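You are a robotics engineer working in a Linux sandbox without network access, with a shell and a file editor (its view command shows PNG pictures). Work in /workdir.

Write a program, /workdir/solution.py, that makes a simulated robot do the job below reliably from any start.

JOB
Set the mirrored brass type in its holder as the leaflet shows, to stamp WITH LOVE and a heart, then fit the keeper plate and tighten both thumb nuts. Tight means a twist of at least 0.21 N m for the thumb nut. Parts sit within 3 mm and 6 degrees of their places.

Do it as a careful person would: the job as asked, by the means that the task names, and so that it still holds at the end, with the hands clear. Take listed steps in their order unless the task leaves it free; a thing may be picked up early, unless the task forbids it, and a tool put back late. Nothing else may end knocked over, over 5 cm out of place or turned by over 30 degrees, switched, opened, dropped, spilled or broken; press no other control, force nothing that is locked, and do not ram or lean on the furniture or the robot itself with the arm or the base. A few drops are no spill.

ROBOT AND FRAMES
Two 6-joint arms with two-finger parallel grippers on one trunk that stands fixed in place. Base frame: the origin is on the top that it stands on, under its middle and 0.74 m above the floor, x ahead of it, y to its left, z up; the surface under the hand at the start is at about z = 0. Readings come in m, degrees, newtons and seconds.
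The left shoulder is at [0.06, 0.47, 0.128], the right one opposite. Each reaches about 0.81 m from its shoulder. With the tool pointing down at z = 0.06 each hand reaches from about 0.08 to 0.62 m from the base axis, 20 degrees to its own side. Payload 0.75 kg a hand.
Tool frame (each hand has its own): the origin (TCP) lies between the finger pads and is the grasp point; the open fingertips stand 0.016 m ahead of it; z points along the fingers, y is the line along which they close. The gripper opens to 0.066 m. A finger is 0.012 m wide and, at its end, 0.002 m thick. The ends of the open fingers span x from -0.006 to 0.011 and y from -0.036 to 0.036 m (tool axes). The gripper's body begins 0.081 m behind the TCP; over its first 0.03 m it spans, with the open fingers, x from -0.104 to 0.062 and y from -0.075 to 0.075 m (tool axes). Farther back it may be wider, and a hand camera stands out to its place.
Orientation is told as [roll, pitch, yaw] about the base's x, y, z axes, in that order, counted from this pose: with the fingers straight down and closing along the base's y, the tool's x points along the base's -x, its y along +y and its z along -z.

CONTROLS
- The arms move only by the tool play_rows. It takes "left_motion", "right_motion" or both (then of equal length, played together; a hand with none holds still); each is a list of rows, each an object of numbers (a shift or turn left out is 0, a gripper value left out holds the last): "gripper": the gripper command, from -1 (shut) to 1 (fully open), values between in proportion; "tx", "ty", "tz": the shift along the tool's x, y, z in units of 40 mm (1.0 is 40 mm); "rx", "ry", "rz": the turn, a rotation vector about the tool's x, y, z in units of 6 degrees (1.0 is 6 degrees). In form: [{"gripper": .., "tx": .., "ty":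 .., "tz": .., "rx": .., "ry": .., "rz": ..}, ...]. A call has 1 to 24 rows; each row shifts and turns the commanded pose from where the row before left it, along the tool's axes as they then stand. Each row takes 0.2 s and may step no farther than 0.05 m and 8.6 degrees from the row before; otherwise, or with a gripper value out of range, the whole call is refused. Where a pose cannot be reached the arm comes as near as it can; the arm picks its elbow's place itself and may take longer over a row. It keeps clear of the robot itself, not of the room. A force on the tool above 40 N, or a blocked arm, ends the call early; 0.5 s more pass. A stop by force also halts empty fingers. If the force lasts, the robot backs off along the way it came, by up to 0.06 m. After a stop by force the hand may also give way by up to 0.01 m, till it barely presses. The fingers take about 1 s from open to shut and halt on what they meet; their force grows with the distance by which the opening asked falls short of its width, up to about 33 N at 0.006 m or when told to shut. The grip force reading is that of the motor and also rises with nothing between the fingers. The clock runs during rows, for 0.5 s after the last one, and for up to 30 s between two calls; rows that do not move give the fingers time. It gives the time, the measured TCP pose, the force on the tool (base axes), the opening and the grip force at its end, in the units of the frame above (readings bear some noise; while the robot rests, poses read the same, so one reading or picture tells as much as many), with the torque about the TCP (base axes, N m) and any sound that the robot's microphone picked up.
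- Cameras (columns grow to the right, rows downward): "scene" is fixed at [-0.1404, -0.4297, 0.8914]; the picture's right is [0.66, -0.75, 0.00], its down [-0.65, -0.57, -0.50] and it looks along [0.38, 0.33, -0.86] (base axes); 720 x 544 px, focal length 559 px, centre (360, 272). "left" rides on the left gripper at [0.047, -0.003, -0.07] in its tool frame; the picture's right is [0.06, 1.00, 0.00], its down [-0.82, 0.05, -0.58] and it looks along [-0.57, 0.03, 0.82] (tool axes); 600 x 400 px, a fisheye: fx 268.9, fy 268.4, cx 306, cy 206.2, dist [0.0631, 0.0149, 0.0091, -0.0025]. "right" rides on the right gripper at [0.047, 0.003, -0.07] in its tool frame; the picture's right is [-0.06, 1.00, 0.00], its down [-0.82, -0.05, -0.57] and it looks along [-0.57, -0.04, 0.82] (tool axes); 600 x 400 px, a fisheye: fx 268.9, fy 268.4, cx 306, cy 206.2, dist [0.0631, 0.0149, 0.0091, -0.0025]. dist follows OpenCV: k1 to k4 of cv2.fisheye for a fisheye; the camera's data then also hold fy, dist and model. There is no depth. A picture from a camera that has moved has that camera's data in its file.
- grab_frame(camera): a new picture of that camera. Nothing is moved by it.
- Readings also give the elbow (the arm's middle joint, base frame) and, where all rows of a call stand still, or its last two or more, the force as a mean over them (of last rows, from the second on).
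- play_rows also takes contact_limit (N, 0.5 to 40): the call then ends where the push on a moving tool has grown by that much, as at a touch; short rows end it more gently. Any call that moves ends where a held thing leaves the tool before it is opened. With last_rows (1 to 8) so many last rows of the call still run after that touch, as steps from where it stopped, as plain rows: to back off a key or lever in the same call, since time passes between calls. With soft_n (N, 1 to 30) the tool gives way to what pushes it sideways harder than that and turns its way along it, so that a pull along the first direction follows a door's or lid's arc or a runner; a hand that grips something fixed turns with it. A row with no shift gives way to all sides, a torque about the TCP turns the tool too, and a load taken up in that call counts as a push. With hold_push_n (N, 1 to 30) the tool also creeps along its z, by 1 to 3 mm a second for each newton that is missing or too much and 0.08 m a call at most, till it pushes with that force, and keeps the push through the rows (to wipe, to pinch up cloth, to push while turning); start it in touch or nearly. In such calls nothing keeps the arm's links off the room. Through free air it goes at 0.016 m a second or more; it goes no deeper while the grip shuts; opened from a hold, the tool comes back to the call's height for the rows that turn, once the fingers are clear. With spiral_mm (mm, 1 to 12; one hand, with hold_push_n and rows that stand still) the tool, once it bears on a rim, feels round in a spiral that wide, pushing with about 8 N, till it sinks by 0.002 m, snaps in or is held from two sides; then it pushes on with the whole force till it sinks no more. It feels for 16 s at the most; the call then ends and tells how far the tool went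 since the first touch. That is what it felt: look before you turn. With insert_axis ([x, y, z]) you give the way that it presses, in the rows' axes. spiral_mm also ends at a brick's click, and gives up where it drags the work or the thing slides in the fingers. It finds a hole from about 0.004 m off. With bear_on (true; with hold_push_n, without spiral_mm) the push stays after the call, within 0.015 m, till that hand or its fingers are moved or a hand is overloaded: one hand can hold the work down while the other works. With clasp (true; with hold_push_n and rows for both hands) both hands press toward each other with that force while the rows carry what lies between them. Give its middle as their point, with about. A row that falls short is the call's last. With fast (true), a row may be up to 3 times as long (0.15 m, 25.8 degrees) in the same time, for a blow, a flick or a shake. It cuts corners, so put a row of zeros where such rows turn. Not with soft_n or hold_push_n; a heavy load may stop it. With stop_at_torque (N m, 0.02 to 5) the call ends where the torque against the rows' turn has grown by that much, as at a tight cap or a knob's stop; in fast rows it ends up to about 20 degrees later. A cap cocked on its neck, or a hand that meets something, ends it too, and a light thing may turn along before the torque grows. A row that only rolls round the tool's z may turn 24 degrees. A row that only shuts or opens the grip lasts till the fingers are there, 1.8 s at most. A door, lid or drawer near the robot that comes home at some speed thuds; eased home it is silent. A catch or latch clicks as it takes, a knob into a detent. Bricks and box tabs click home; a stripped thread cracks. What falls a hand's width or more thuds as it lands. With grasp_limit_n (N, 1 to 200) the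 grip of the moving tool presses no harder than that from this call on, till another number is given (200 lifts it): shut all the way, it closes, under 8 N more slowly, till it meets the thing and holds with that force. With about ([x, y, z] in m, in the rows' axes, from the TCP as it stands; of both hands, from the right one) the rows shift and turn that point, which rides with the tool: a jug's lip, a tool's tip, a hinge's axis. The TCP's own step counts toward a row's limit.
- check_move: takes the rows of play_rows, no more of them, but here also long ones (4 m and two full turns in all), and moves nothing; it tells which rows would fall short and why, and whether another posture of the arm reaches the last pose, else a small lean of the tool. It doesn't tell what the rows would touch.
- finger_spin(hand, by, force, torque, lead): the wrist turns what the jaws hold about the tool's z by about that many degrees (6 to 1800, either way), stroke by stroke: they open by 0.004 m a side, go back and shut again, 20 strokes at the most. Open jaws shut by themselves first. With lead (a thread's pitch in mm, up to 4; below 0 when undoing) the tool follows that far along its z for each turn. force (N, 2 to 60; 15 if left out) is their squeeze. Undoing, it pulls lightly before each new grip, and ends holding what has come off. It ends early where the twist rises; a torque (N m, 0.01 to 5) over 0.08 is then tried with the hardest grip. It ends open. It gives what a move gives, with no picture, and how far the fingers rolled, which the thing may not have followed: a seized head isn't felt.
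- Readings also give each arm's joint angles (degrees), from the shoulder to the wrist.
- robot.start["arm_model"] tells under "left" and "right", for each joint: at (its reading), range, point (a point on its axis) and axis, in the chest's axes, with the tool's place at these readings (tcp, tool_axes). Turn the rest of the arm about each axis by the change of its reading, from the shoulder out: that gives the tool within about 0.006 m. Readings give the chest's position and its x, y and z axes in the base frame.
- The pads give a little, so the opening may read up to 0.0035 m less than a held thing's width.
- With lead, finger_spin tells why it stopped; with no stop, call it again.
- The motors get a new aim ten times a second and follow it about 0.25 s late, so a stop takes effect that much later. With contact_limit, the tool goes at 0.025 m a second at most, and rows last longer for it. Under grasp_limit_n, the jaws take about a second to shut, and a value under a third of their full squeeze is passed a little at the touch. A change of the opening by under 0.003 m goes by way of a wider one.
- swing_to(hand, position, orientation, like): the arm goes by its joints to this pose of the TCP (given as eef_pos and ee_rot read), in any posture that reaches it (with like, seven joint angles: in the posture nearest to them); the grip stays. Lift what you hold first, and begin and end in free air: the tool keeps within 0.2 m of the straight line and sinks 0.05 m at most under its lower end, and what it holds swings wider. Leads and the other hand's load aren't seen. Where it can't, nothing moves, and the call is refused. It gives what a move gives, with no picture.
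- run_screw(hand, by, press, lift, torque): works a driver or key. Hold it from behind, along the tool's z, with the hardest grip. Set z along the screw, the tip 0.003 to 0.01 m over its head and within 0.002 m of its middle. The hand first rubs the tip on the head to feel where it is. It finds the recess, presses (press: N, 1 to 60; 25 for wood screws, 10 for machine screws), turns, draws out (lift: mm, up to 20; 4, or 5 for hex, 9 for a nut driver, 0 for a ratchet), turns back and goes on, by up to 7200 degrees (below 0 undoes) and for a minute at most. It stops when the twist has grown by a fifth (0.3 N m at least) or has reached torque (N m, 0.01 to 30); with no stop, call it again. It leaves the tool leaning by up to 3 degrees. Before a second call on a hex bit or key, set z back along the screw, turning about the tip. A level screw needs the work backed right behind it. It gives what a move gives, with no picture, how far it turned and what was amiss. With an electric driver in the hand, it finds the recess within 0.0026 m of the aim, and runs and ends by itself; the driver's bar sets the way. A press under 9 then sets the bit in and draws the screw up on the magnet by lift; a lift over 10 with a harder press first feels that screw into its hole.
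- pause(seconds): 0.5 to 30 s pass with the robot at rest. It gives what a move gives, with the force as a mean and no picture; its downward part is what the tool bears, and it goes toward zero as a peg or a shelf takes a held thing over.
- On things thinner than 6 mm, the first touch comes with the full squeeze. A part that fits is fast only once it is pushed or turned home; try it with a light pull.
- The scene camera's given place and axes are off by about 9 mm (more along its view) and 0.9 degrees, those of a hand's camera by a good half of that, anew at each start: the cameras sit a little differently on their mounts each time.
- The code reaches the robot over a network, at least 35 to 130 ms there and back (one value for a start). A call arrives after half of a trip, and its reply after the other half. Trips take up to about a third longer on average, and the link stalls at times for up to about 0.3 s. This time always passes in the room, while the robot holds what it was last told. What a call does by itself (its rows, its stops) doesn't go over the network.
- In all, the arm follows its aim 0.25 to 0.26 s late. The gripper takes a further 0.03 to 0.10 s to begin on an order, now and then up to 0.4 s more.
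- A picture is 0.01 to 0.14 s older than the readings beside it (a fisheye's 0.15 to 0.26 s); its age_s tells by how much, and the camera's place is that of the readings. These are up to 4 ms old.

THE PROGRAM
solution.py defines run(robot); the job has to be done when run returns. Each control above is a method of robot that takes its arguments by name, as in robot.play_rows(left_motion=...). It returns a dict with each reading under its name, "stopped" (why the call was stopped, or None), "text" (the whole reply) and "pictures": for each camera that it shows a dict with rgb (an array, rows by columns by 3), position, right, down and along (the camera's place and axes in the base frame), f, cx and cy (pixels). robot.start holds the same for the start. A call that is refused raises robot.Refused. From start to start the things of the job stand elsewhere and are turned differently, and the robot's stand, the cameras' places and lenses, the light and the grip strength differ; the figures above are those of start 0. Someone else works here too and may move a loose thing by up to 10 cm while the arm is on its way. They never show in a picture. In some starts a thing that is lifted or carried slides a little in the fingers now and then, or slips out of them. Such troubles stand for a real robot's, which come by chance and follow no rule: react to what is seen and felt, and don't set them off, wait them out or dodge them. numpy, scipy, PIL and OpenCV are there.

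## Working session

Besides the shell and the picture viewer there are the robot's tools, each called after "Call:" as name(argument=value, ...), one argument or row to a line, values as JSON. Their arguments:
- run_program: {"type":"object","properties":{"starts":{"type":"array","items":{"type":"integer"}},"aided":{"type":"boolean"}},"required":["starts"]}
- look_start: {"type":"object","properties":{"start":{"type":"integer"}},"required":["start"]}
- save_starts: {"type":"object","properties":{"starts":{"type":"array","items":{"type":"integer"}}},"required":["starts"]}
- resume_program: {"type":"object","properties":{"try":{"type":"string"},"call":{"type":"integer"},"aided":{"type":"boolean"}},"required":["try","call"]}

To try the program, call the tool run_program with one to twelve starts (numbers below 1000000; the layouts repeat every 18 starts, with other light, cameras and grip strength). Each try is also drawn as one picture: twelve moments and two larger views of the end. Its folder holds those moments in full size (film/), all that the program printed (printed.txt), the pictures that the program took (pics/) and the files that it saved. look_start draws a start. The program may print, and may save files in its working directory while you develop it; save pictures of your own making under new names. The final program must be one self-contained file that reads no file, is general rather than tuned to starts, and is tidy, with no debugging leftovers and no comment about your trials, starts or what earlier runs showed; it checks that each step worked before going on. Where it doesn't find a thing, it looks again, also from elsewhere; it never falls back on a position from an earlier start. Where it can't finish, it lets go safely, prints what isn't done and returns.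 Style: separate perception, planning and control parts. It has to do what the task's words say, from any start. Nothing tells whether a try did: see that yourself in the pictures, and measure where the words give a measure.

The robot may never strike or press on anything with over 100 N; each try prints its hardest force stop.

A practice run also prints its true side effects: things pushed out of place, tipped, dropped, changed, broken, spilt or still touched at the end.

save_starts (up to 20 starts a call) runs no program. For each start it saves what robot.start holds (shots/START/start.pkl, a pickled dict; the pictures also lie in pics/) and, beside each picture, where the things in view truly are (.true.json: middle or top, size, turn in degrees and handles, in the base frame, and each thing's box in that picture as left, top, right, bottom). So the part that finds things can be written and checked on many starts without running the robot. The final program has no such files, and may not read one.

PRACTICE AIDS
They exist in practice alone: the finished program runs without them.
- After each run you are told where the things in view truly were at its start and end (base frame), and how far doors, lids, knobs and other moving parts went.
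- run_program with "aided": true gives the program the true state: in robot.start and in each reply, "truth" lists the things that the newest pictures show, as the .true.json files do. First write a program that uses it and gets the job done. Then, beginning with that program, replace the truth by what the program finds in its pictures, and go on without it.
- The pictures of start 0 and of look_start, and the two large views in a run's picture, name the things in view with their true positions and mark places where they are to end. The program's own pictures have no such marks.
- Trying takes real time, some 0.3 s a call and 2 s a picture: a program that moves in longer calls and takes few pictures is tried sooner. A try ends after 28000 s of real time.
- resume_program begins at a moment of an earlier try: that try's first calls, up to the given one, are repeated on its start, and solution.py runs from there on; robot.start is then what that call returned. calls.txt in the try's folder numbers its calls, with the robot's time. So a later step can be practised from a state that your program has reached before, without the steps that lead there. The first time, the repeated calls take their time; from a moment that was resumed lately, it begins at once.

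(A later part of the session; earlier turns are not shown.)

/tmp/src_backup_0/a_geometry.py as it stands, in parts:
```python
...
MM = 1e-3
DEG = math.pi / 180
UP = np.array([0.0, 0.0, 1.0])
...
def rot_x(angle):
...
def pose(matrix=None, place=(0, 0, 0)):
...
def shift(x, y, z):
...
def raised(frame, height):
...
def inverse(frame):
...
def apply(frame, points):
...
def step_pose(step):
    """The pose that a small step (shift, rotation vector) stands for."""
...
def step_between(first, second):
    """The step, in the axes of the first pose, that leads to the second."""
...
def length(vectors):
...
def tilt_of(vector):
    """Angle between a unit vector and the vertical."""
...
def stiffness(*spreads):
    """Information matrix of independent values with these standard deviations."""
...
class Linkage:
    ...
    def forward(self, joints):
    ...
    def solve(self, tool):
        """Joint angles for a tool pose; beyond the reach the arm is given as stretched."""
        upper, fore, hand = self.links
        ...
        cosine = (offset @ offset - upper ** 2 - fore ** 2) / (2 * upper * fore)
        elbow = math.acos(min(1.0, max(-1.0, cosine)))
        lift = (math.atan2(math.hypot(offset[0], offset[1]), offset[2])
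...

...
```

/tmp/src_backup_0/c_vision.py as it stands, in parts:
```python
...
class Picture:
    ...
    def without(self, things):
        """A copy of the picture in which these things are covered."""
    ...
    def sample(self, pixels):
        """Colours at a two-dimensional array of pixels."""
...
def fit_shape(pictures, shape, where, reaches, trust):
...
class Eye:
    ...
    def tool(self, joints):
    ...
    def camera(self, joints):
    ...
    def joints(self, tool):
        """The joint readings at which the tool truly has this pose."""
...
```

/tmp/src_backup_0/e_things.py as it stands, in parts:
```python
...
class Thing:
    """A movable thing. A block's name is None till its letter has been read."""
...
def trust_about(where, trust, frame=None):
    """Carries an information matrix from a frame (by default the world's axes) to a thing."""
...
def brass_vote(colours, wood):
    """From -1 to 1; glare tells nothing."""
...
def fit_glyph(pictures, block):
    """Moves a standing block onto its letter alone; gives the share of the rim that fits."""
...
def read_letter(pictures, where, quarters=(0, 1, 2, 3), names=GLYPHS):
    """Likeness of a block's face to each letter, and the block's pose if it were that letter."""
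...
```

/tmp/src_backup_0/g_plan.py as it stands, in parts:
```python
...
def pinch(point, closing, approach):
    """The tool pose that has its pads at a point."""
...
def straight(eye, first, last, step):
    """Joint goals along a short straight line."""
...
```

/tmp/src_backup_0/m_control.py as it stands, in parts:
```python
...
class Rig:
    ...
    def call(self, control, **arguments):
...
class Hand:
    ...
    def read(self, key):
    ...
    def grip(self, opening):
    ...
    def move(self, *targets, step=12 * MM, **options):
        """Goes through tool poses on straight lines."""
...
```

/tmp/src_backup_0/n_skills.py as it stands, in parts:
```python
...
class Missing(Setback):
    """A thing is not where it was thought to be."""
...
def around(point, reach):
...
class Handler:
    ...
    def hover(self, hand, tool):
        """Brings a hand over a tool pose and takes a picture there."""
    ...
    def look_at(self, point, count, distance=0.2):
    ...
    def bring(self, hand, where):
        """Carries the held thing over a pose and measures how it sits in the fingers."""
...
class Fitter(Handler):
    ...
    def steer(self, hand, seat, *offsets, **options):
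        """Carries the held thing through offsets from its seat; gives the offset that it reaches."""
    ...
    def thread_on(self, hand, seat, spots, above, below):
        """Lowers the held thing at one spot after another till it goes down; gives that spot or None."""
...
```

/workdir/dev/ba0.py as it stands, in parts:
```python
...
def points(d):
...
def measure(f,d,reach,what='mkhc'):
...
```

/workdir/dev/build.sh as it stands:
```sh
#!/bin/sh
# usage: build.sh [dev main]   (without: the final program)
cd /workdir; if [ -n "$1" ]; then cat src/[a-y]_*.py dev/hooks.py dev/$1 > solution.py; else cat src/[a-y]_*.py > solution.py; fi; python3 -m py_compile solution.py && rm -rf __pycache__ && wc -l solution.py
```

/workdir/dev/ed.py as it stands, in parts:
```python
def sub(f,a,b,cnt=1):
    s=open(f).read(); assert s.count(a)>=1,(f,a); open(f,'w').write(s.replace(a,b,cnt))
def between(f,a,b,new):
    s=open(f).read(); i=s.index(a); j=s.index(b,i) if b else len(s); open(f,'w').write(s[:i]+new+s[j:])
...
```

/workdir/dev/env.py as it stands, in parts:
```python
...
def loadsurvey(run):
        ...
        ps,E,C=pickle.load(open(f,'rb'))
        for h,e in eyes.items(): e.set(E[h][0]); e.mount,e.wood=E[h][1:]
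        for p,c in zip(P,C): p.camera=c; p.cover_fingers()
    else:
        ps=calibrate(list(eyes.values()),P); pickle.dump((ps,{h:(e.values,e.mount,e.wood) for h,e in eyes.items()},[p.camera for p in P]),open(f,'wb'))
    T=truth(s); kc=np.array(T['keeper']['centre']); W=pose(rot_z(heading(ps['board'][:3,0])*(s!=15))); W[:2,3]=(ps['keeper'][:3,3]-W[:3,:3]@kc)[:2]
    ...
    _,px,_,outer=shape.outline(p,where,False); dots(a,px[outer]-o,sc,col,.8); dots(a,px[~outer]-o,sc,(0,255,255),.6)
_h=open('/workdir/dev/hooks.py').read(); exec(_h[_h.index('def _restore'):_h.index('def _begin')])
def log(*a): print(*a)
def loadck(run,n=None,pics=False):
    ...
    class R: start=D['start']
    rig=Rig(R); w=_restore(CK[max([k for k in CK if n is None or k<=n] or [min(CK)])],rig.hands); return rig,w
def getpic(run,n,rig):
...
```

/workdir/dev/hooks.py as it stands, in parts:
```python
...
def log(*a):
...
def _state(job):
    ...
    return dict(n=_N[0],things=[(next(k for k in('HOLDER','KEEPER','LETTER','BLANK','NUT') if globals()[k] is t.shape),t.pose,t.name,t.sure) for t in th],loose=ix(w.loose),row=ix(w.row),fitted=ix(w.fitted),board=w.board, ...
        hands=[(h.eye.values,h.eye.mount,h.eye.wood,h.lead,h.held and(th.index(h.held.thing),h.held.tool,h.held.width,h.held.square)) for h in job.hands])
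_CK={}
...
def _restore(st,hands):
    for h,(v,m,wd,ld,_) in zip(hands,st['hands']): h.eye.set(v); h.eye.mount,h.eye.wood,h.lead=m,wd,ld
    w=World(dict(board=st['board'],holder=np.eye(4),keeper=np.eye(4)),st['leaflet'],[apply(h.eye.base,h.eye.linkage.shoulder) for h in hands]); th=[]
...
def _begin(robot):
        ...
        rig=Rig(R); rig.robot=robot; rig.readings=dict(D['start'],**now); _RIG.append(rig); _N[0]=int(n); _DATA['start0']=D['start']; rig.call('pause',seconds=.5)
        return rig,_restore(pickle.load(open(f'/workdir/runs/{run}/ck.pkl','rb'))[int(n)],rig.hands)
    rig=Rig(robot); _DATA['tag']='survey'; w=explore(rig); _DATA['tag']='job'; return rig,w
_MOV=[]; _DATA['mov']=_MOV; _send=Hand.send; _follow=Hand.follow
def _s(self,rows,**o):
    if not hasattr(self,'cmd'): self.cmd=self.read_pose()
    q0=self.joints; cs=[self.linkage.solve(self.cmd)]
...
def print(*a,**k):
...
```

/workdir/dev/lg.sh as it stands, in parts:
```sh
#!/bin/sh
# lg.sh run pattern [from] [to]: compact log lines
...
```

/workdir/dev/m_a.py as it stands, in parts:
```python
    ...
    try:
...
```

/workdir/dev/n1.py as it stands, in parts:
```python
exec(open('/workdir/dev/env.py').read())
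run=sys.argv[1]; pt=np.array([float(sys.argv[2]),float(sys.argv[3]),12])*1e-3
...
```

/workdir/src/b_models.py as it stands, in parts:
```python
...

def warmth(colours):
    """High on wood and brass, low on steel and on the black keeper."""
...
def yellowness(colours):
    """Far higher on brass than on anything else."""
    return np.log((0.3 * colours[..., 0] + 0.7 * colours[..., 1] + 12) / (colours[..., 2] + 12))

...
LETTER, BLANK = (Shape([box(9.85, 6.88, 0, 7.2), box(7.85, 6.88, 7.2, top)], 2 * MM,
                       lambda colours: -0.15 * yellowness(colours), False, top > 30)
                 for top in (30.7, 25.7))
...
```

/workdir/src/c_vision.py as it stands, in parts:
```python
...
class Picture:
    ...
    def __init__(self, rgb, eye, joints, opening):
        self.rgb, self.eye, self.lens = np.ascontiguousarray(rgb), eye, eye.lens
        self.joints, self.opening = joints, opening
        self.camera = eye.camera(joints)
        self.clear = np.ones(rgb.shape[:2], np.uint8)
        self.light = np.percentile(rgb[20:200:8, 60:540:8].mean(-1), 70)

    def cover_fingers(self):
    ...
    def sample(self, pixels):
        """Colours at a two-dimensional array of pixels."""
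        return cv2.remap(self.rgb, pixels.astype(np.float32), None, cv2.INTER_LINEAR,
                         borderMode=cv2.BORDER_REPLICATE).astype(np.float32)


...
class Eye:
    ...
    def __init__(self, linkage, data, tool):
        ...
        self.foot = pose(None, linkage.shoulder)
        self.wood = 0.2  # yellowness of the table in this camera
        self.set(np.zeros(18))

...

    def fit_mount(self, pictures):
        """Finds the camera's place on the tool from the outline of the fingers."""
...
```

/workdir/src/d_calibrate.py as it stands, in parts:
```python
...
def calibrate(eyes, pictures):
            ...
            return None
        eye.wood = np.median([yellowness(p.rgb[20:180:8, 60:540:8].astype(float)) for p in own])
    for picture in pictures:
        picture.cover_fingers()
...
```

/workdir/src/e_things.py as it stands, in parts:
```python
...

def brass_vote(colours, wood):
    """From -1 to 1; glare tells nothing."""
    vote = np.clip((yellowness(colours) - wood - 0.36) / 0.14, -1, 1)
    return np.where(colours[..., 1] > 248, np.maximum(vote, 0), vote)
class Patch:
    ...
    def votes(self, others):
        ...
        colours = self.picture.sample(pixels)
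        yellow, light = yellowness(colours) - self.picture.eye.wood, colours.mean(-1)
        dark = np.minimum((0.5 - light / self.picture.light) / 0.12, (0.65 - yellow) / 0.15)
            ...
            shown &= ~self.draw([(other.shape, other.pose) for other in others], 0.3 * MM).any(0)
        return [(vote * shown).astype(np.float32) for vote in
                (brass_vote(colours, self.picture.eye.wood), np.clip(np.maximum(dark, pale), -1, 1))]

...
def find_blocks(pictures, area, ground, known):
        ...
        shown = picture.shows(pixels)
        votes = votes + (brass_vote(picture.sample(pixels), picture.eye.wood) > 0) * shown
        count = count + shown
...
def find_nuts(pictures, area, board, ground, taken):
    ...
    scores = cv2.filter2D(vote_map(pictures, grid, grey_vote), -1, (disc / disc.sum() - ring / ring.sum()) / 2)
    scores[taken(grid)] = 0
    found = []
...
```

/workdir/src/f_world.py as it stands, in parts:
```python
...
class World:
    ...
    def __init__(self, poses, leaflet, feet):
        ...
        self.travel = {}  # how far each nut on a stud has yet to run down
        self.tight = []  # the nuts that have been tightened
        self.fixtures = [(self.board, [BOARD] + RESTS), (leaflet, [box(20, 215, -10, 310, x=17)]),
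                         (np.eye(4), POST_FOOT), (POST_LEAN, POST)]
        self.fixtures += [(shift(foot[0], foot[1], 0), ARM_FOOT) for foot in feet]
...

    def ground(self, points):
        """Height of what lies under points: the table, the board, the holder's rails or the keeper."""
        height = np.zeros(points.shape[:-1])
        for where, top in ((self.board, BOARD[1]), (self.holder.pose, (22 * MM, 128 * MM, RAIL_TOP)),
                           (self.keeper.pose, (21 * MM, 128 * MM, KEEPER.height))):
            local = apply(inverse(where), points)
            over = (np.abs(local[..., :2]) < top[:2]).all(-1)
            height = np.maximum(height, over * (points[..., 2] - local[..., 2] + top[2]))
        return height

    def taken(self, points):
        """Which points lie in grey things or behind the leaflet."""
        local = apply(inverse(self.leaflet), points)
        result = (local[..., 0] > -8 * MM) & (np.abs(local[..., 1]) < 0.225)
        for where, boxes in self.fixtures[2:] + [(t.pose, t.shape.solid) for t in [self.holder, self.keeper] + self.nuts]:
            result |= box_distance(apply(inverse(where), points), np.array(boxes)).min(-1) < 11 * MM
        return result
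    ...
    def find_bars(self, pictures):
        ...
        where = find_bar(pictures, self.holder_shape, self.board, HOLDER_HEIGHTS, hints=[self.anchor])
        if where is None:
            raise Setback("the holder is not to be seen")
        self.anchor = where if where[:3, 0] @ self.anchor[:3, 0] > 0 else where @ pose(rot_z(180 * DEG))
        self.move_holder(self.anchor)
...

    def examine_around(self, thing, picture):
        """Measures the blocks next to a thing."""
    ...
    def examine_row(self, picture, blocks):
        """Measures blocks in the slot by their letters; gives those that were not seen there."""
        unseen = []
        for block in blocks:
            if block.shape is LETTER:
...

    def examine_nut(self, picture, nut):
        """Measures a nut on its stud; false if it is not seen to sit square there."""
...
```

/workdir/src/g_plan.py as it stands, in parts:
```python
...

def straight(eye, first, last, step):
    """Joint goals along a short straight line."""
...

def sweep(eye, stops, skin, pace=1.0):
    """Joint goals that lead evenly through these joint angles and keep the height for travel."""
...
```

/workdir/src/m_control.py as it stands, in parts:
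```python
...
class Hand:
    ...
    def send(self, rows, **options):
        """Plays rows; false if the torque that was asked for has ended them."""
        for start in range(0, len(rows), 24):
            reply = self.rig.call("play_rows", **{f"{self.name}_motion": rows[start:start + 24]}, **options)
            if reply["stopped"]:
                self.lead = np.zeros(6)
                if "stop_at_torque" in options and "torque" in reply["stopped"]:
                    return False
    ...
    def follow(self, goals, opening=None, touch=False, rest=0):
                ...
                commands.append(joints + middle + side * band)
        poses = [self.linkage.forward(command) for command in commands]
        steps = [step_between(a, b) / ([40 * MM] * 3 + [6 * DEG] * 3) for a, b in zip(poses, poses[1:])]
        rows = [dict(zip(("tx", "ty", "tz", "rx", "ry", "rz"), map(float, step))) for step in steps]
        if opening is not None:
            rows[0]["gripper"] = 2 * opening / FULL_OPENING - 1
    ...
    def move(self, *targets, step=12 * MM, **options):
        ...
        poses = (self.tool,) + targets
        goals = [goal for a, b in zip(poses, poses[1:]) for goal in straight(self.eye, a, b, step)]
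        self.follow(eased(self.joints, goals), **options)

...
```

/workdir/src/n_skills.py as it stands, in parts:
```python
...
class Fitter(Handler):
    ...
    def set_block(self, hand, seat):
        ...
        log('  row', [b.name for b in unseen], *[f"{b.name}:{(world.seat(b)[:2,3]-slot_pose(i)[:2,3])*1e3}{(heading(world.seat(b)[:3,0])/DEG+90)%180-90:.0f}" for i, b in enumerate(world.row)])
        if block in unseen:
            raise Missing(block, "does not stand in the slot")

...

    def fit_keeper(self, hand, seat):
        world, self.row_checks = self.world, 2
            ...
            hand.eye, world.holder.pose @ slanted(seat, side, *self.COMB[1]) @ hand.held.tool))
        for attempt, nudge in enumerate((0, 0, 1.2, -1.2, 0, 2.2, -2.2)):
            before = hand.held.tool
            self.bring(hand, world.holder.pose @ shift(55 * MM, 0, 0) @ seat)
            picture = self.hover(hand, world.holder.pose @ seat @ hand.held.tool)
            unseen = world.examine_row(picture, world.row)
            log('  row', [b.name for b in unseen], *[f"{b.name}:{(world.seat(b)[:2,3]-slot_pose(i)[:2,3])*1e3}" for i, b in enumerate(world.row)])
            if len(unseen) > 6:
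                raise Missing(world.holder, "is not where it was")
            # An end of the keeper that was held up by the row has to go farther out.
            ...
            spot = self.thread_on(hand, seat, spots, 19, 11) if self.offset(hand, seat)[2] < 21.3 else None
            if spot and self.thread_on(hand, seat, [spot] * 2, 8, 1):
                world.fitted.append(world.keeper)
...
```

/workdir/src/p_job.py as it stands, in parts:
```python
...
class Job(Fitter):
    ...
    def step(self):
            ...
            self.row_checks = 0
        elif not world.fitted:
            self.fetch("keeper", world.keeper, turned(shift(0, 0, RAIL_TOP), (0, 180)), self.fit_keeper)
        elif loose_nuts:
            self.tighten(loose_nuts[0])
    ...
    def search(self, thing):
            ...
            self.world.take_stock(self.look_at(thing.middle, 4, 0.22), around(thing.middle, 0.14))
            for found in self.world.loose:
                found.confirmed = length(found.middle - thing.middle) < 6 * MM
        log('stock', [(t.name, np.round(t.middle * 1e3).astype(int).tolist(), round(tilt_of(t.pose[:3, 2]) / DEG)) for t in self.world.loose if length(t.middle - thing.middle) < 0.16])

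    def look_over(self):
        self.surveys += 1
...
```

```bash
cd /workdir; cp -r src /tmp/src_backup_1; python3 - <<'E'
exec(open('dev/ed.py').read())
A='/workdir/src/a_geometry.py'
# reach
sub(A,'beyond the reach the arm is given as stretched."""','beyond the reach the arm is given as nearly stretched."""')
sub(A,'math.acos(min(1.0, max(-1.0, cosine)))','math.acos(min(0.975, max(-1.0, cosine)))')
# white balance
sub(C,'''        self.rgb, self.eye, self.lens = np.ascontiguousarray(rgb), eye, eye.lens
        self.joints, self.opening = joints, opening
        self.camera = eye.camera(joints)
        self.clear = np.ones(rgb.shape[:2], np.uint8)
        self.light = np.percentile(rgb[20:200:8, 60:540:8].mean(-1), 70)
''','''        self.raw, self.eye, self.lens = np.ascontiguousarray(rgb), eye, eye.lens
        self.joints, self.opening = joints, opening
        self.camera = eye.camera(joints)
        self.clear = np.ones(rgb.shape[:2], np.uint8)
        self.light = np.percentile(rgb[20:200:8, 60:540:8].mean(-1), 70)
''')
sub(C,'''        """Colours at a two-dimensional array of pixels."""
        return cv2.remap(self.rgb, pixels.astype(np.float32), None, cv2.INTER_LINEAR,
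                         borderMode=cv2.BORDER_REPLICATE).astype(np.float32)
''','''        """Colours, without the camera's cast, at a two-dimensional array of pixels."""
        return cv2.remap(self.rgb, pixels.astype(np.float32), None, cv2.INTER_LINEAR,
                         borderMode=cv2.BORDER_REPLICATE) * self.eye.balance
''')
sub(C,'self.raw, self.eye','self.rgb, self.eye')
sub(C,'''        self.wood = 0.2  # yellowness of the table in this camera
''','''        self.balance = np.ones(3, np.float32)  # the gains that take out the camera's colour cast
''')
sub(C,'''    def fit_mount(self, pictures):''','''    def fit_balance(self, pictures):
        """Finds the colour cast from pictures that mostly show the table."""
        colours = np.vstack([picture.rgb[20:180:8, 60:540:8].reshape(-1, 3) for picture in pictures]) + 1.0
        self.balance = np.float32(WOOD / WOOD[1] / np.median(colours / colours[:, 1:2], 0))

    def fit_mount(self, pictures):''')
sub(D,'''        eye.wood = np.median([yellowness(p.rgb[20:180:8, 60:540:8].astype(float)) for p in own])
''','''        eye.fit_balance(own)
''')
sub(B,'''def warmth(colours):''','''WOOD = np.array([186.0, 170.0, 136.0])  # the colour of the table


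def warmth(colours):''')
sub(B,'''    """Far higher on brass than on anything else."""
    return np.log((0.3 * colours[..., 0] + 0.7 * colours[..., 1] + 12) / (colours[..., 2] + 12))''','''    """Zero on the table, and far higher on brass than on anything else."""
    return np.log((0.3 * colours[..., 0] + 0.7 * colours[..., 1] + 12) / (colours[..., 2] + 12)) - 0.235''')
sub(T,'def brass_vote(colours, wood):','def brass_vote(colours):')
sub(T,'(yellowness(colours) - wood - 0.36)','(yellowness(colours) - 0.36)')
sub(T,'yellowness(colours) - self.picture.eye.wood,','yellowness(colours),')
sub(T,'''        return [(vote * shown).astype(np.float32) for vote in
                (brass_vote(colours, self.picture.eye.wood), np.clip(np.maximum(dark, pale), -1, 1))]''','''        return [np.float32(vote * shown) for vote in (brass_vote(colours), np.clip(np.maximum(dark, pale), -1, 1))]''')
sub(T,'brass_vote(picture.sample(pixels), picture.eye.wood)','brass_vote(picture.sample(pixels))')
sub(T,'scores[taken(grid)] = 0','scores[taken(grid - 6 * MM * UP)] = 0')
# control
sub(M,'''        for start in range(0, len(rows), 24):
            reply = self.rig.call("play_rows", **{f"{self.name}_motion": rows[start:start + 24]}, **options)
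''','''        for start in range(0, len(rows), 24):
            before = self.joints
            reply = self.rig.call("play_rows", **{f"{self.name}_motion": rows[start:start + 24]}, **options)
            self.lead = self.lead + before - self.joints  # what the hand grips may have pulled the arm along
''')
sub(M,'''        poses = [self.linkage.forward(command) for command in commands]
        steps = [step_between(a, b) / ([40 * MM] * 3 + [6 * DEG] * 3) for a, b in zip(poses, poses[1:])]
''','''        poses = [self.linkage.forward(command) for command in commands]
        poses[1:] = [part for a, b in zip(poses, poses[1:]) for part in divided(a, b, 0.13, 24 * DEG)]
        steps = [step_between(a, b) / ([40 * MM] * 3 + [6 * DEG] * 3) for a, b in zip(poses, poses[1:])]
''')
sub(M,'''        goals = [goal for a, b in zip(poses, poses[1:]) for goal in straight(self.eye, a, b, step)]
''','''        goals = [self.eye.joints(part) for a, b in zip(poses, poses[1:]) for part in divided(a, b, step, 8 * DEG)]
''')
between(G,'def straight(eye','def sweep','''def divided(first, last, distance, angle):
    """Poses along a straight line, at most so far apart."""
    change = step_between(first, last)
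    count = math.ceil(max(length(change[:3]) / distance, length(change[3:]) / angle, 1))
    return [first @ step_pose(change * k / count) for k in range(1, count + 1)]


''')
# world
sub(F,'''        self.tight = []  # the nuts that have been tightened
''','''        self.tight = []  # the nuts that have been tightened
        self.mirages = []  # places where something looked like a nut but was none
''')
between(F,'    def ground(self, points):','    def taken(self','''    def ground(self, points):
        """Height of what lies under points: the table, the board, the holder's rails or slot, or the keeper."""
        height = np.zeros(points.shape[:-1])
        for where, top in ((self.board, BOARD[1]), (self.holder.pose, (22 * MM, 128 * MM, RAIL_TOP)),
                           (self.holder.pose, (11 * MM, SLOT_HALF, SLOT_FLOOR)),
                           (self.keeper.pose, (21 * MM, 128 * MM, KEEPER.height))):
            local = apply(inverse(where), points)
            over = (np.abs(local[..., :2]) < top[:2]).all(-1)
            height = np.where(over, points[..., 2] - local[..., 2] + top[2], height)
        return height

''')
sub(F,'''        for where, boxes in self.fixtures[2:] + [(t.pose, t.shape.solid) for t in [self.holder, self.keeper] + self.nuts]:
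''','''        things = [self.holder, self.keeper] + self.nuts + self.mirages
        for where, boxes in self.fixtures[2:] + [(thing.pose, thing.shape.solid) for thing in things]:
''')
sub(F,'''        self.mirages = []  # places where something looked like a nut but was none''','''        self.mirages = []  # what looked like a nut but was none''')
sub(F,'''    def examine_around(self''','''    def examine_keeper(self, pictures):
        """Measures the loose keeper in pictures that show both its ends; false if it is not there."""
        views = [picture.without(self.loose) for picture in pictures]
        where, share = max((fit_shape(views, KEEPER, self.keeper.pose @ shift(0, along * MM, 0), (12, 6, 3, 2), PUSHED)
                            for along in (0, 8, -8)), key=lambda fit: fit[1])
        log('  keeper seen', round(share, 2), step_between(self.keeper.pose, where)/([MM]*3+[DEG]*3))
        if share > 0.6 and length(apply(where, STUDS) - apply(self.keeper.pose, STUDS)).max() > 1.5 * MM:
            self.keeper.pose = where
        return share > 0.6

    def examine_around(self''')
between(F,'''        unseen = []
        for block in blocks:''','    def examine_nut','''        def measure(block):
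            for along in 0, -3.5 * MM, 3.5 * MM:
                upright = self.holder.pose @ shift(0, along, 0) @ self.seat(block)
                likeness, where = read_letter([picture], upright, (0,), [block.name])[block.name]
                trial = Thing(LETTER, where, block.name)
                if likeness > (0.8 if along else 0.7) and fit_glyph([picture], trial) > 0.5:
                    block.pose = trial.pose
                    return True
            return False

        return [block for block in blocks if block.shape is LETTER and not measure(block)]

''')
sub(N,'''        if block in unseen:
            raise Missing(block, "does not stand in the slot")''','''        if block in unseen and all(world.examine_row(view, [block]) for view in self.look_at(block.middle, 2, 0.14)):
            raise Missing(block, "does not stand in the slot")''')
sub(N,'''    def fit_keeper(self, hand, seat):''','''    def find_keeper(self):
        if not self.world.examine_keeper(self.look_at(self.world.keeper.middle, 2, 0.17)):
            raise Missing(self.world.keeper, "is not where it was")

    def fit_keeper(self, hand, seat):''')
sub(N,'''        for attempt, nudge in enumerate((0, 0, 1.2, -1.2, 0, 2.2, -2.2)):
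            before = hand.held.tool
            self.bring(hand, world.holder.pose @ shift(55 * MM, 0, 0) @ seat)
            picture = self.hover(hand, world.holder.pose @ seat @ hand.held.tool)
            unseen = world.examine_row(picture, world.row)
''','''        for attempt, nudge in enumerate((0, 0, 1.2, -1.2, 0, 2.2, -2.2)):
            before = hand.held.tool
            pictures = [self.bring(hand, world.holder.pose @ shift(55 * MM, 0, 0) @ seat)]
            if abs(hand.held.tool[1, 2]) > math.sin(8 * DEG):
                break
            pictures.append(self.hover(hand, world.holder.pose @ raised(seat, 42 * MM) @ hand.held.tool))
            unseen = world.examine_row(pictures[0], world.examine_row(pictures[1], world.row))
''')
sub(N,'if len(unseen) > 6:','if len(unseen) > 7:')
sub(N,'''            if spot and self.thread_on(hand, seat, [spot] * 2, 8, 1):''','''            # The fingertips meet the rails before the keeper does.
            if spot and any(self.steer(hand, seat, (*spot, 1), step=3 * MM, touch=True)[2] < height for height in (4, 7)):''')
sub(P,'''        elif not world.fitted:
''','''        elif not world.fitted:
            self.find_keeper()
''')
sub(P,'''            if where is None:
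''','''            if where is None:
                move.hand.failed.append(self.origin @ move.grip.tool)
''')
sub(P,'''            for found in self.world.loose:
                found.confirmed = length(found.middle - thing.middle) < 6 * MM
''','''            for found in self.world.loose:
                found.confirmed = length(found.middle - thing.middle) < 6 * MM
            if thing.shape is NUT and all(length(nut.middle - thing.middle) > 20 * MM for nut in self.world.nuts):
                self.world.mirages.append(thing)
''')
for f in ('dev/hooks.py','dev/env.py'):
    s=open(f).read()
    s=s.replace("h.eye.values,h.eye.mount,h.eye.wood,","h.eye.values,h.eye.mount,h.eye.balance,").replace("h.eye.mount,h.eye.wood,h.lead=m,wd,ld","h.eye.mount,h.lead=m,ld; h.eye.balance=wd if np.ndim(wd) else h.eye.balance")
    s=s.replace("e.mount,e.wood=E[h][1:]","e.mount,e.balance=E[h][1:]").replace("(e.values,e.mount,e.wood)","(e.values,e.mount,e.balance)")
    open(f,'w').write(s)
s=open('dev/env.py').read()
s=s.replace("rig.hands); return rig,w","rig.hands)\n    if (rig.hands[0].eye.balance==1).all():\n        P=[getpic(run,p[0],rig) for p in D['pics'][:22]]\n        for h in rig.hands: h.eye.fit_balance([p for p in P if p.eye is h.eye])\n    return rig,w")
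open('dev/env.py','w').write(s)
E
grep -n "wood\|straight(" src/*.py | cut -c1-140; grep -n "yellowness" src/*.py | cut -c1-170; rm -f /tmp/sv_*.pkl; grep -n "Glyph.CELL\b\|CELL =" src/b_models.py; python3 dev/n1.py 028_start43 157 -271 | head -1
```

```text
src/b_models.py:36:    """High on wood and brass, low on steel and on the black keeper."""
src/b_models.py:41:    """High on wood, low on the green mats."""
src/b_models.py:46:    """High on wood, brass and the mats, low on steel and on the black keeper."""
src/b_models.py:50:def yellowness(colours):
src/b_models.py:145:                       lambda colours: -0.15 * yellowness(colours), False, top > 30)
src/e_things.py:50:    vote = np.clip((yellowness(colours) - 0.36) / 0.14, -1, 1)
src/e_things.py:85:        yellow, light = yellowness(colours), colours.mean(-1)
180:    CELL = 0.4 * MM
0.9333618 [ 0.15 -0.27  0.01] [False] 0.9308333333333334
```

```bash
cd /workdir; sed -i 's/for along in 0, -3.5 \* MM, 3.5 \* MM:/for along in 0, -3 * MM, 3 * MM:/' src/f_world.py; cat > dev/k1.py <<'E'
exec(open('/workdir/dev/env.py').read())
run=sys.argv[1]; ns=list(map(int,sys.argv[2].split(',')))
rig,w=loadck(run,ns[0]); G0=pinch(1.5*MM*UP,np.array([1.,0,0]),-UP)
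for n in ns:
    p=getpic(run,n,rig); tool=p.camera@inverse(p.eye.mount); P0=tool@inverse(G0); trust=trust_about(P0,IN_FINGERS,tool@PAD); firm=trust+stiffness(1,.03*MM,[1]*4)
    for nm,tr,starts in(('firm',firm,[(0,a) for a in(0,-3,3)]),('free',trust,[(y,a) for y in(0,-6,6) for a in(0,-3,3)])):
        R=[fit_shape([p],KEEPER,P0@shift(0,y*MM,0)@pose(rot_x(a*DEG)),(12,6,3,2),tr) for y,a in starts]; R.sort(key=lambda r:-r[1])
        print(n,nm,*[f"{r[1]:.2f} {step_between(P0,r[0])[[1,2,3,4]]/[MM,MM,DEG,DEG]}" for r in (R[0],R[-1])])
E
python3 dev/k1.py 028_start37 229,295,306,324,338,348,437; python3 dev/k1.py 028_start42 557;python3 dev/k1.py 028_start41 347; python3 dev/k1.py 028_start36 254; grep -n "^KEEPER\b" -B1 -A3 src/b_models.py
```

```text
229 firm 0.64 [-0.00  3.55 -0.18 -0.97] 0.62 [ 0.19  3.61 -0.20 -0.97]
229 free 0.68 [-2.79  2.93  0.16 -2.41] 0.60 [ 3.22  2.31  0.06 -4.83]
295 firm 0.68 [-0.18  3.45 -0.47 -0.76] 0.65 [ 0.18  3.48 -0.51 -0.76]
295 free 0.67 [-1.50  3.25 -0.31 -0.97] 0.59 [ 3.99  2.11 -0.37 -4.69]
306 firm 0.84 [-0.00  3.11  1.37 -0.69] 0.83 [ 0.16  3.16  1.34 -0.55]
306 free 0.84 [-0.17  3.07  1.39 -0.86] 0.72 [-12.19   2.69   1.40  -1.74]
324 firm 0.62 [ 0.00  0.21  0.51 -4.17] 0.59 [-0.02  0.28  0.54 -3.72]
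324 free 0.64 [ 3.29  0.79  0.48 -1.74] 0.52 [-5.72  0.09  0.24 -3.94]
338 firm 0.60 [ 0.00  0.50 -1.88 -3.93] 0.59 [-0.02  0.48 -1.90 -3.92]
338 free 0.66 [ 3.79  0.95 -1.88 -1.57] 0.54 [-5.64  0.90 -2.02 -2.94]
348 firm 0.61 [ 0.00  0.46 -4.66 -3.94] 0.53 [-0.10  1.75 -3.80 -2.86]
348 free 0.68 [ 4.22  0.64 -4.79 -1.62] 0.54 [-5.68  0.97 -4.76 -3.71]
437 firm 0.62 [ 0.00 -0.06  0.18 -3.45] 0.61 [ 0.00 -0.07  0.15 -3.50]
437 free 0.65 [ 2.46  0.53  0.29 -1.44] 0.55 [-5.62 -0.18 -0.05 -3.77]
557 firm 0.76 [-0.00 -0.71 -0.35  1.73] 0.74 [ 0.04 -0.70 -0.44  1.26]
557 free 0.77 [ 3.68 -0.98  0.34  1.86] 0.47 [-12.42   0.28  -1.27   1.54]
347 firm 0.77 [-0.09  1.66 -0.77 -0.66] 0.73 [ 0.09  1.69 -0.85 -0.19]
347 free 0.73 [-2.58  1.54 -0.35 -0.25] 0.59 [ 2.22  1.75 -0.45  0.52]
254 firm 0.86 [-0.06 -1.08  0.14 -0.12] 0.85 [-0.00 -1.05  0.15 -0.15]
254 free 0.88 [-0.78 -1.18  0.26 -0.23] 0.84 [-4.72 -1.31  0.55 -0.85]
127-MATS = Shape([box(82.5, 67.5, 8.29, 8.3, x=-22.5, y=s * 232.5) for s in (-1, 1)], 8 * MM, redness)
128:KEEPER = Shape(frame_boxes(21, 127.6, 9, 73, 0, 5), 6 * MM, colourfulness)
129-HOLDER = Shape([box(27.7, 134.8, 0, 13.3)] + frame_boxes(22, 128.1, 11.8, 73.4, 13.3, 21.7), 8 * MM, warmth)
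130-# To find the holder again, without and with the keeper on it, its short ends are given more weight.
131-OPEN_HOLDER, CLOSED_HOLDER = (Shape([*HOLDER.boxes, *keeper], np.array([2.5, 8, 8]) * MM, warmth)
```

```bash
cd /workdir; python3 - <<'E'
exec(open('dev/ed.py').read())
between(F,'def examine_held',None,'''def examine_held(thing, picture):
    """Measures how a thing sits in the fingers; false if it is not seen there."""
    tool = picture.camera @ inverse(picture.eye.mount)
    trust = trust_about(thing.pose, IN_FINGERS, tool @ PAD)
    if thing.shape is KEEPER:
        # Only its far end is seen, which is too little to tell a small shift along its length.
        trust, fits = trust + stiffness(1, 0.03 * MM, 1, 1, 0.5 * DEG, 1), []
        for along, tip in itertools.product((0, -4, 4, -8, 8), (0, -3, 3)):
            start = thing.pose @ shift(0, along * MM, 0) @ pose(rot_x(tip * DEG))
            where, share = fit_shape([picture], KEEPER, start, (12, 6, 3, 2), trust)
            fits.append((share - 0.05 * (along != 0), where))
        share, where = max(fits, key=lambda fit: fit[0])
        thing.pose = where if share > 0.5 else thing.pose
        return share > 0.5
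    for reaches in (7, 3, 2), (20, 12, 6, 3, 2):
        trial = copy.copy(thing)
        if (fit_nut if thing.shape is NUT else fit_block)([picture], trial, reaches, trust) > 0.5:
            thing.pose = trial.pose
            return True
    return False
''')
E
cat > dev/k1.py <<'E'
exec(open('/workdir/dev/env.py').read())
for a in sys.argv[1:]:
  run,ns=a.split(':'); ns=list(map(int,ns.split(',')))
  rig,w=loadck(run,ns[0]); G0=pinch(1.5*MM*UP,np.array([1.,0,0]),-UP)
  for n in ns:
    p=getpic(run,n,rig); tool=p.camera@inverse(p.eye.mount); P0=tool@inverse(G0); t=Thing(KEEPER,P0); print(run,n,examine_held(t,p),step_between(P0,t.pose)/([MM]*3+[DEG]*3))
E
python3 dev/k1.py 028_start37:229,295,306,324,338,348,437 028_start42:557 028_start41:347 028_start36:254 028_start38:333 028_start40:271,275 028_start43:298 028_start44:229
cat > dev/k2.py <<'E'
exec(open('/workdir/dev/env.py').read())
rig,w=loadck('028_start39',90); P=[getpic('028_start39',n,rig) for n in (100,102,104,106)]
print([b.name for b in w.row]); T=[b for b in w.loose if b.name=='T'][0]; w.forget(T); T.pose=w.holder.pose@shift(0,.002,0)@slot_pose(2)
p=getpic('028_start39',98,rig); w.examine_holder(p); w.row.append(T); print(w.examine_row(p,[T]),(w.seat(T)[:2,3]-slot_pose(2)[:2,3])*1e3); w.forget(T)
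w.take_stock(P,around(T.middle,.14)); print([(t.name,(inverse(w.holder.pose)@t.pose)[:3,3]*1e3,round(tilt_of(t.pose[:3,2])/DEG)) for t in w.loose if length(t.middle-T.middle)<.1])
E
python3 dev/k2.py
```

```text
028_start37 229 True [-0.13 -0.20  3.85  0.02 -0.24  0.10]
028_start37 295 True [-0.13 -0.19  3.54 -0.43 -0.19  0.19]
028_start37 306 True [ 0.08 -0.17  3.15  1.41 -0.24  0.07]
028_start37 324 True [-0.06  0.00  1.10  1.07 -0.23  0.22]
028_start37 338 True [-0.07  0.06  1.19 -1.23 -0.20  0.17]
028_start37 348 True [-0.05  4.00  1.16 -4.54 -0.19  0.21]
028_start37 437 True [-0.09  0.00  0.77  0.75 -0.21  0.19]
028_start42 557 True [-0.11 -0.00 -0.48 -0.35  0.29 -0.04]
028_start41 347 True [ 0.03 -0.09  1.70 -0.81 -0.02 -0.26]
028_start36 254 True [ 0.00 -0.00 -1.04  0.14 -0.02  0.08]
028_start38 333 True [ 0.02 -0.00  1.50 -0.44  0.02 -0.01]
028_start40 271 True [ 0.15  0.00 -0.64 -0.16 -0.05 -0.16]
028_start40 275 True [ 0.14 -0.00 -0.44 -0.85  0.25 -0.09]
028_start43 298 True [ 0.04 -0.00  0.44  0.22 -0.04 -0.07]
028_start44 229 True [-0.08  0.05  1.02 -0.08 -0.29  0.01]
['W', 'I']
  holder [ 0.18 -0.58 -0.20 -0.03  0.01 -0.10] 0.83  1.68 0
[] [-0.22 -0.73]
[('L', array([ -0.25, -39.79,  14.10]), 0)]
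```

```bash
cd /workdir; (python3 dev/v5.py 028_start{36,37,38,39,40,41,42,43,44} 018_start{30,33} 2>&1 | grep -v "bar " > /tmp/v5a.txt &) ; python3 dev/v5.py 007_start2 007_start9 008_start15 008_start16 008_start6 005_start{3,5,7,10,11} 2>&1 | grep -v "bar " | cut -c1-200; sleep 20; cut -c1-200 /tmp/v5a.txt
```

```text
007_start2 15 12s  [] 
007_start9 15 15s  [] 
008_start15 15 16s  [] a:A 0/0 4.2
008_start16 15 12s  [] 
008_start6 15 10s  [] l:None 180/0 0.6
005_start3 15 20s  [] 
005_start5 15 23s  [] blank:L 0/0 1.4
005_start7 15 15s  [] 
005_start10 15 21s  [] 
005_start11 15 16s  [] 
028_start36 15 13s  [] 
028_start37 15 16s  [] 
028_start38 15 17s  [] v:None 90/90 3.6
028_start39 15 13s  [] nut0.051:nut 0/36 2.5
028_start40 15 13s  [] 
028_start41 15 17s  [] 
028_start42 15 15s  [] l:blank 0/0 0.9
028_start43 15 13s  [] 
028_start44 15 14s  [] nut-0.116:nut 0/44 2.9
018_start30 15 15s  [] h:blank 0/0 0.1
018_start33 15 12s  [] n:N 0/0 4.0; heart:heart 0/0 6.1; h:None 90/90 5.7; w:W 0/0 5.2; nut0.197:nut 0/0 4.0
```

```bash
cd /workdir; dev/build.sh m_a.py
cat > dev/sm.sh <<'E'
#!/bin/sh
# sm.sh run-number: setbacks etc. of a batch
for d in /workdir/runs/$1_start*; do r=$(basename $d); echo "== $r"; W=${W:-110} /workdir/dev/lg.sh $r 'SETBACK|pulled|END|PUSHED|thud|crack|Error' | sed -e 's/ t=[0-9]*//' -e 's/SETBACK /S /' | grep -v "arm was stopped: stopped in row .*held thing\|STOP.*held thing" | awk '{k=$0; sub(/^\[[0-9]* *\]/,"",k); if(k!=p) print; p=k}' | head -${H:-14}; done
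E
chmod +x dev/sm.sh
```

```text
2571 solution.py
```

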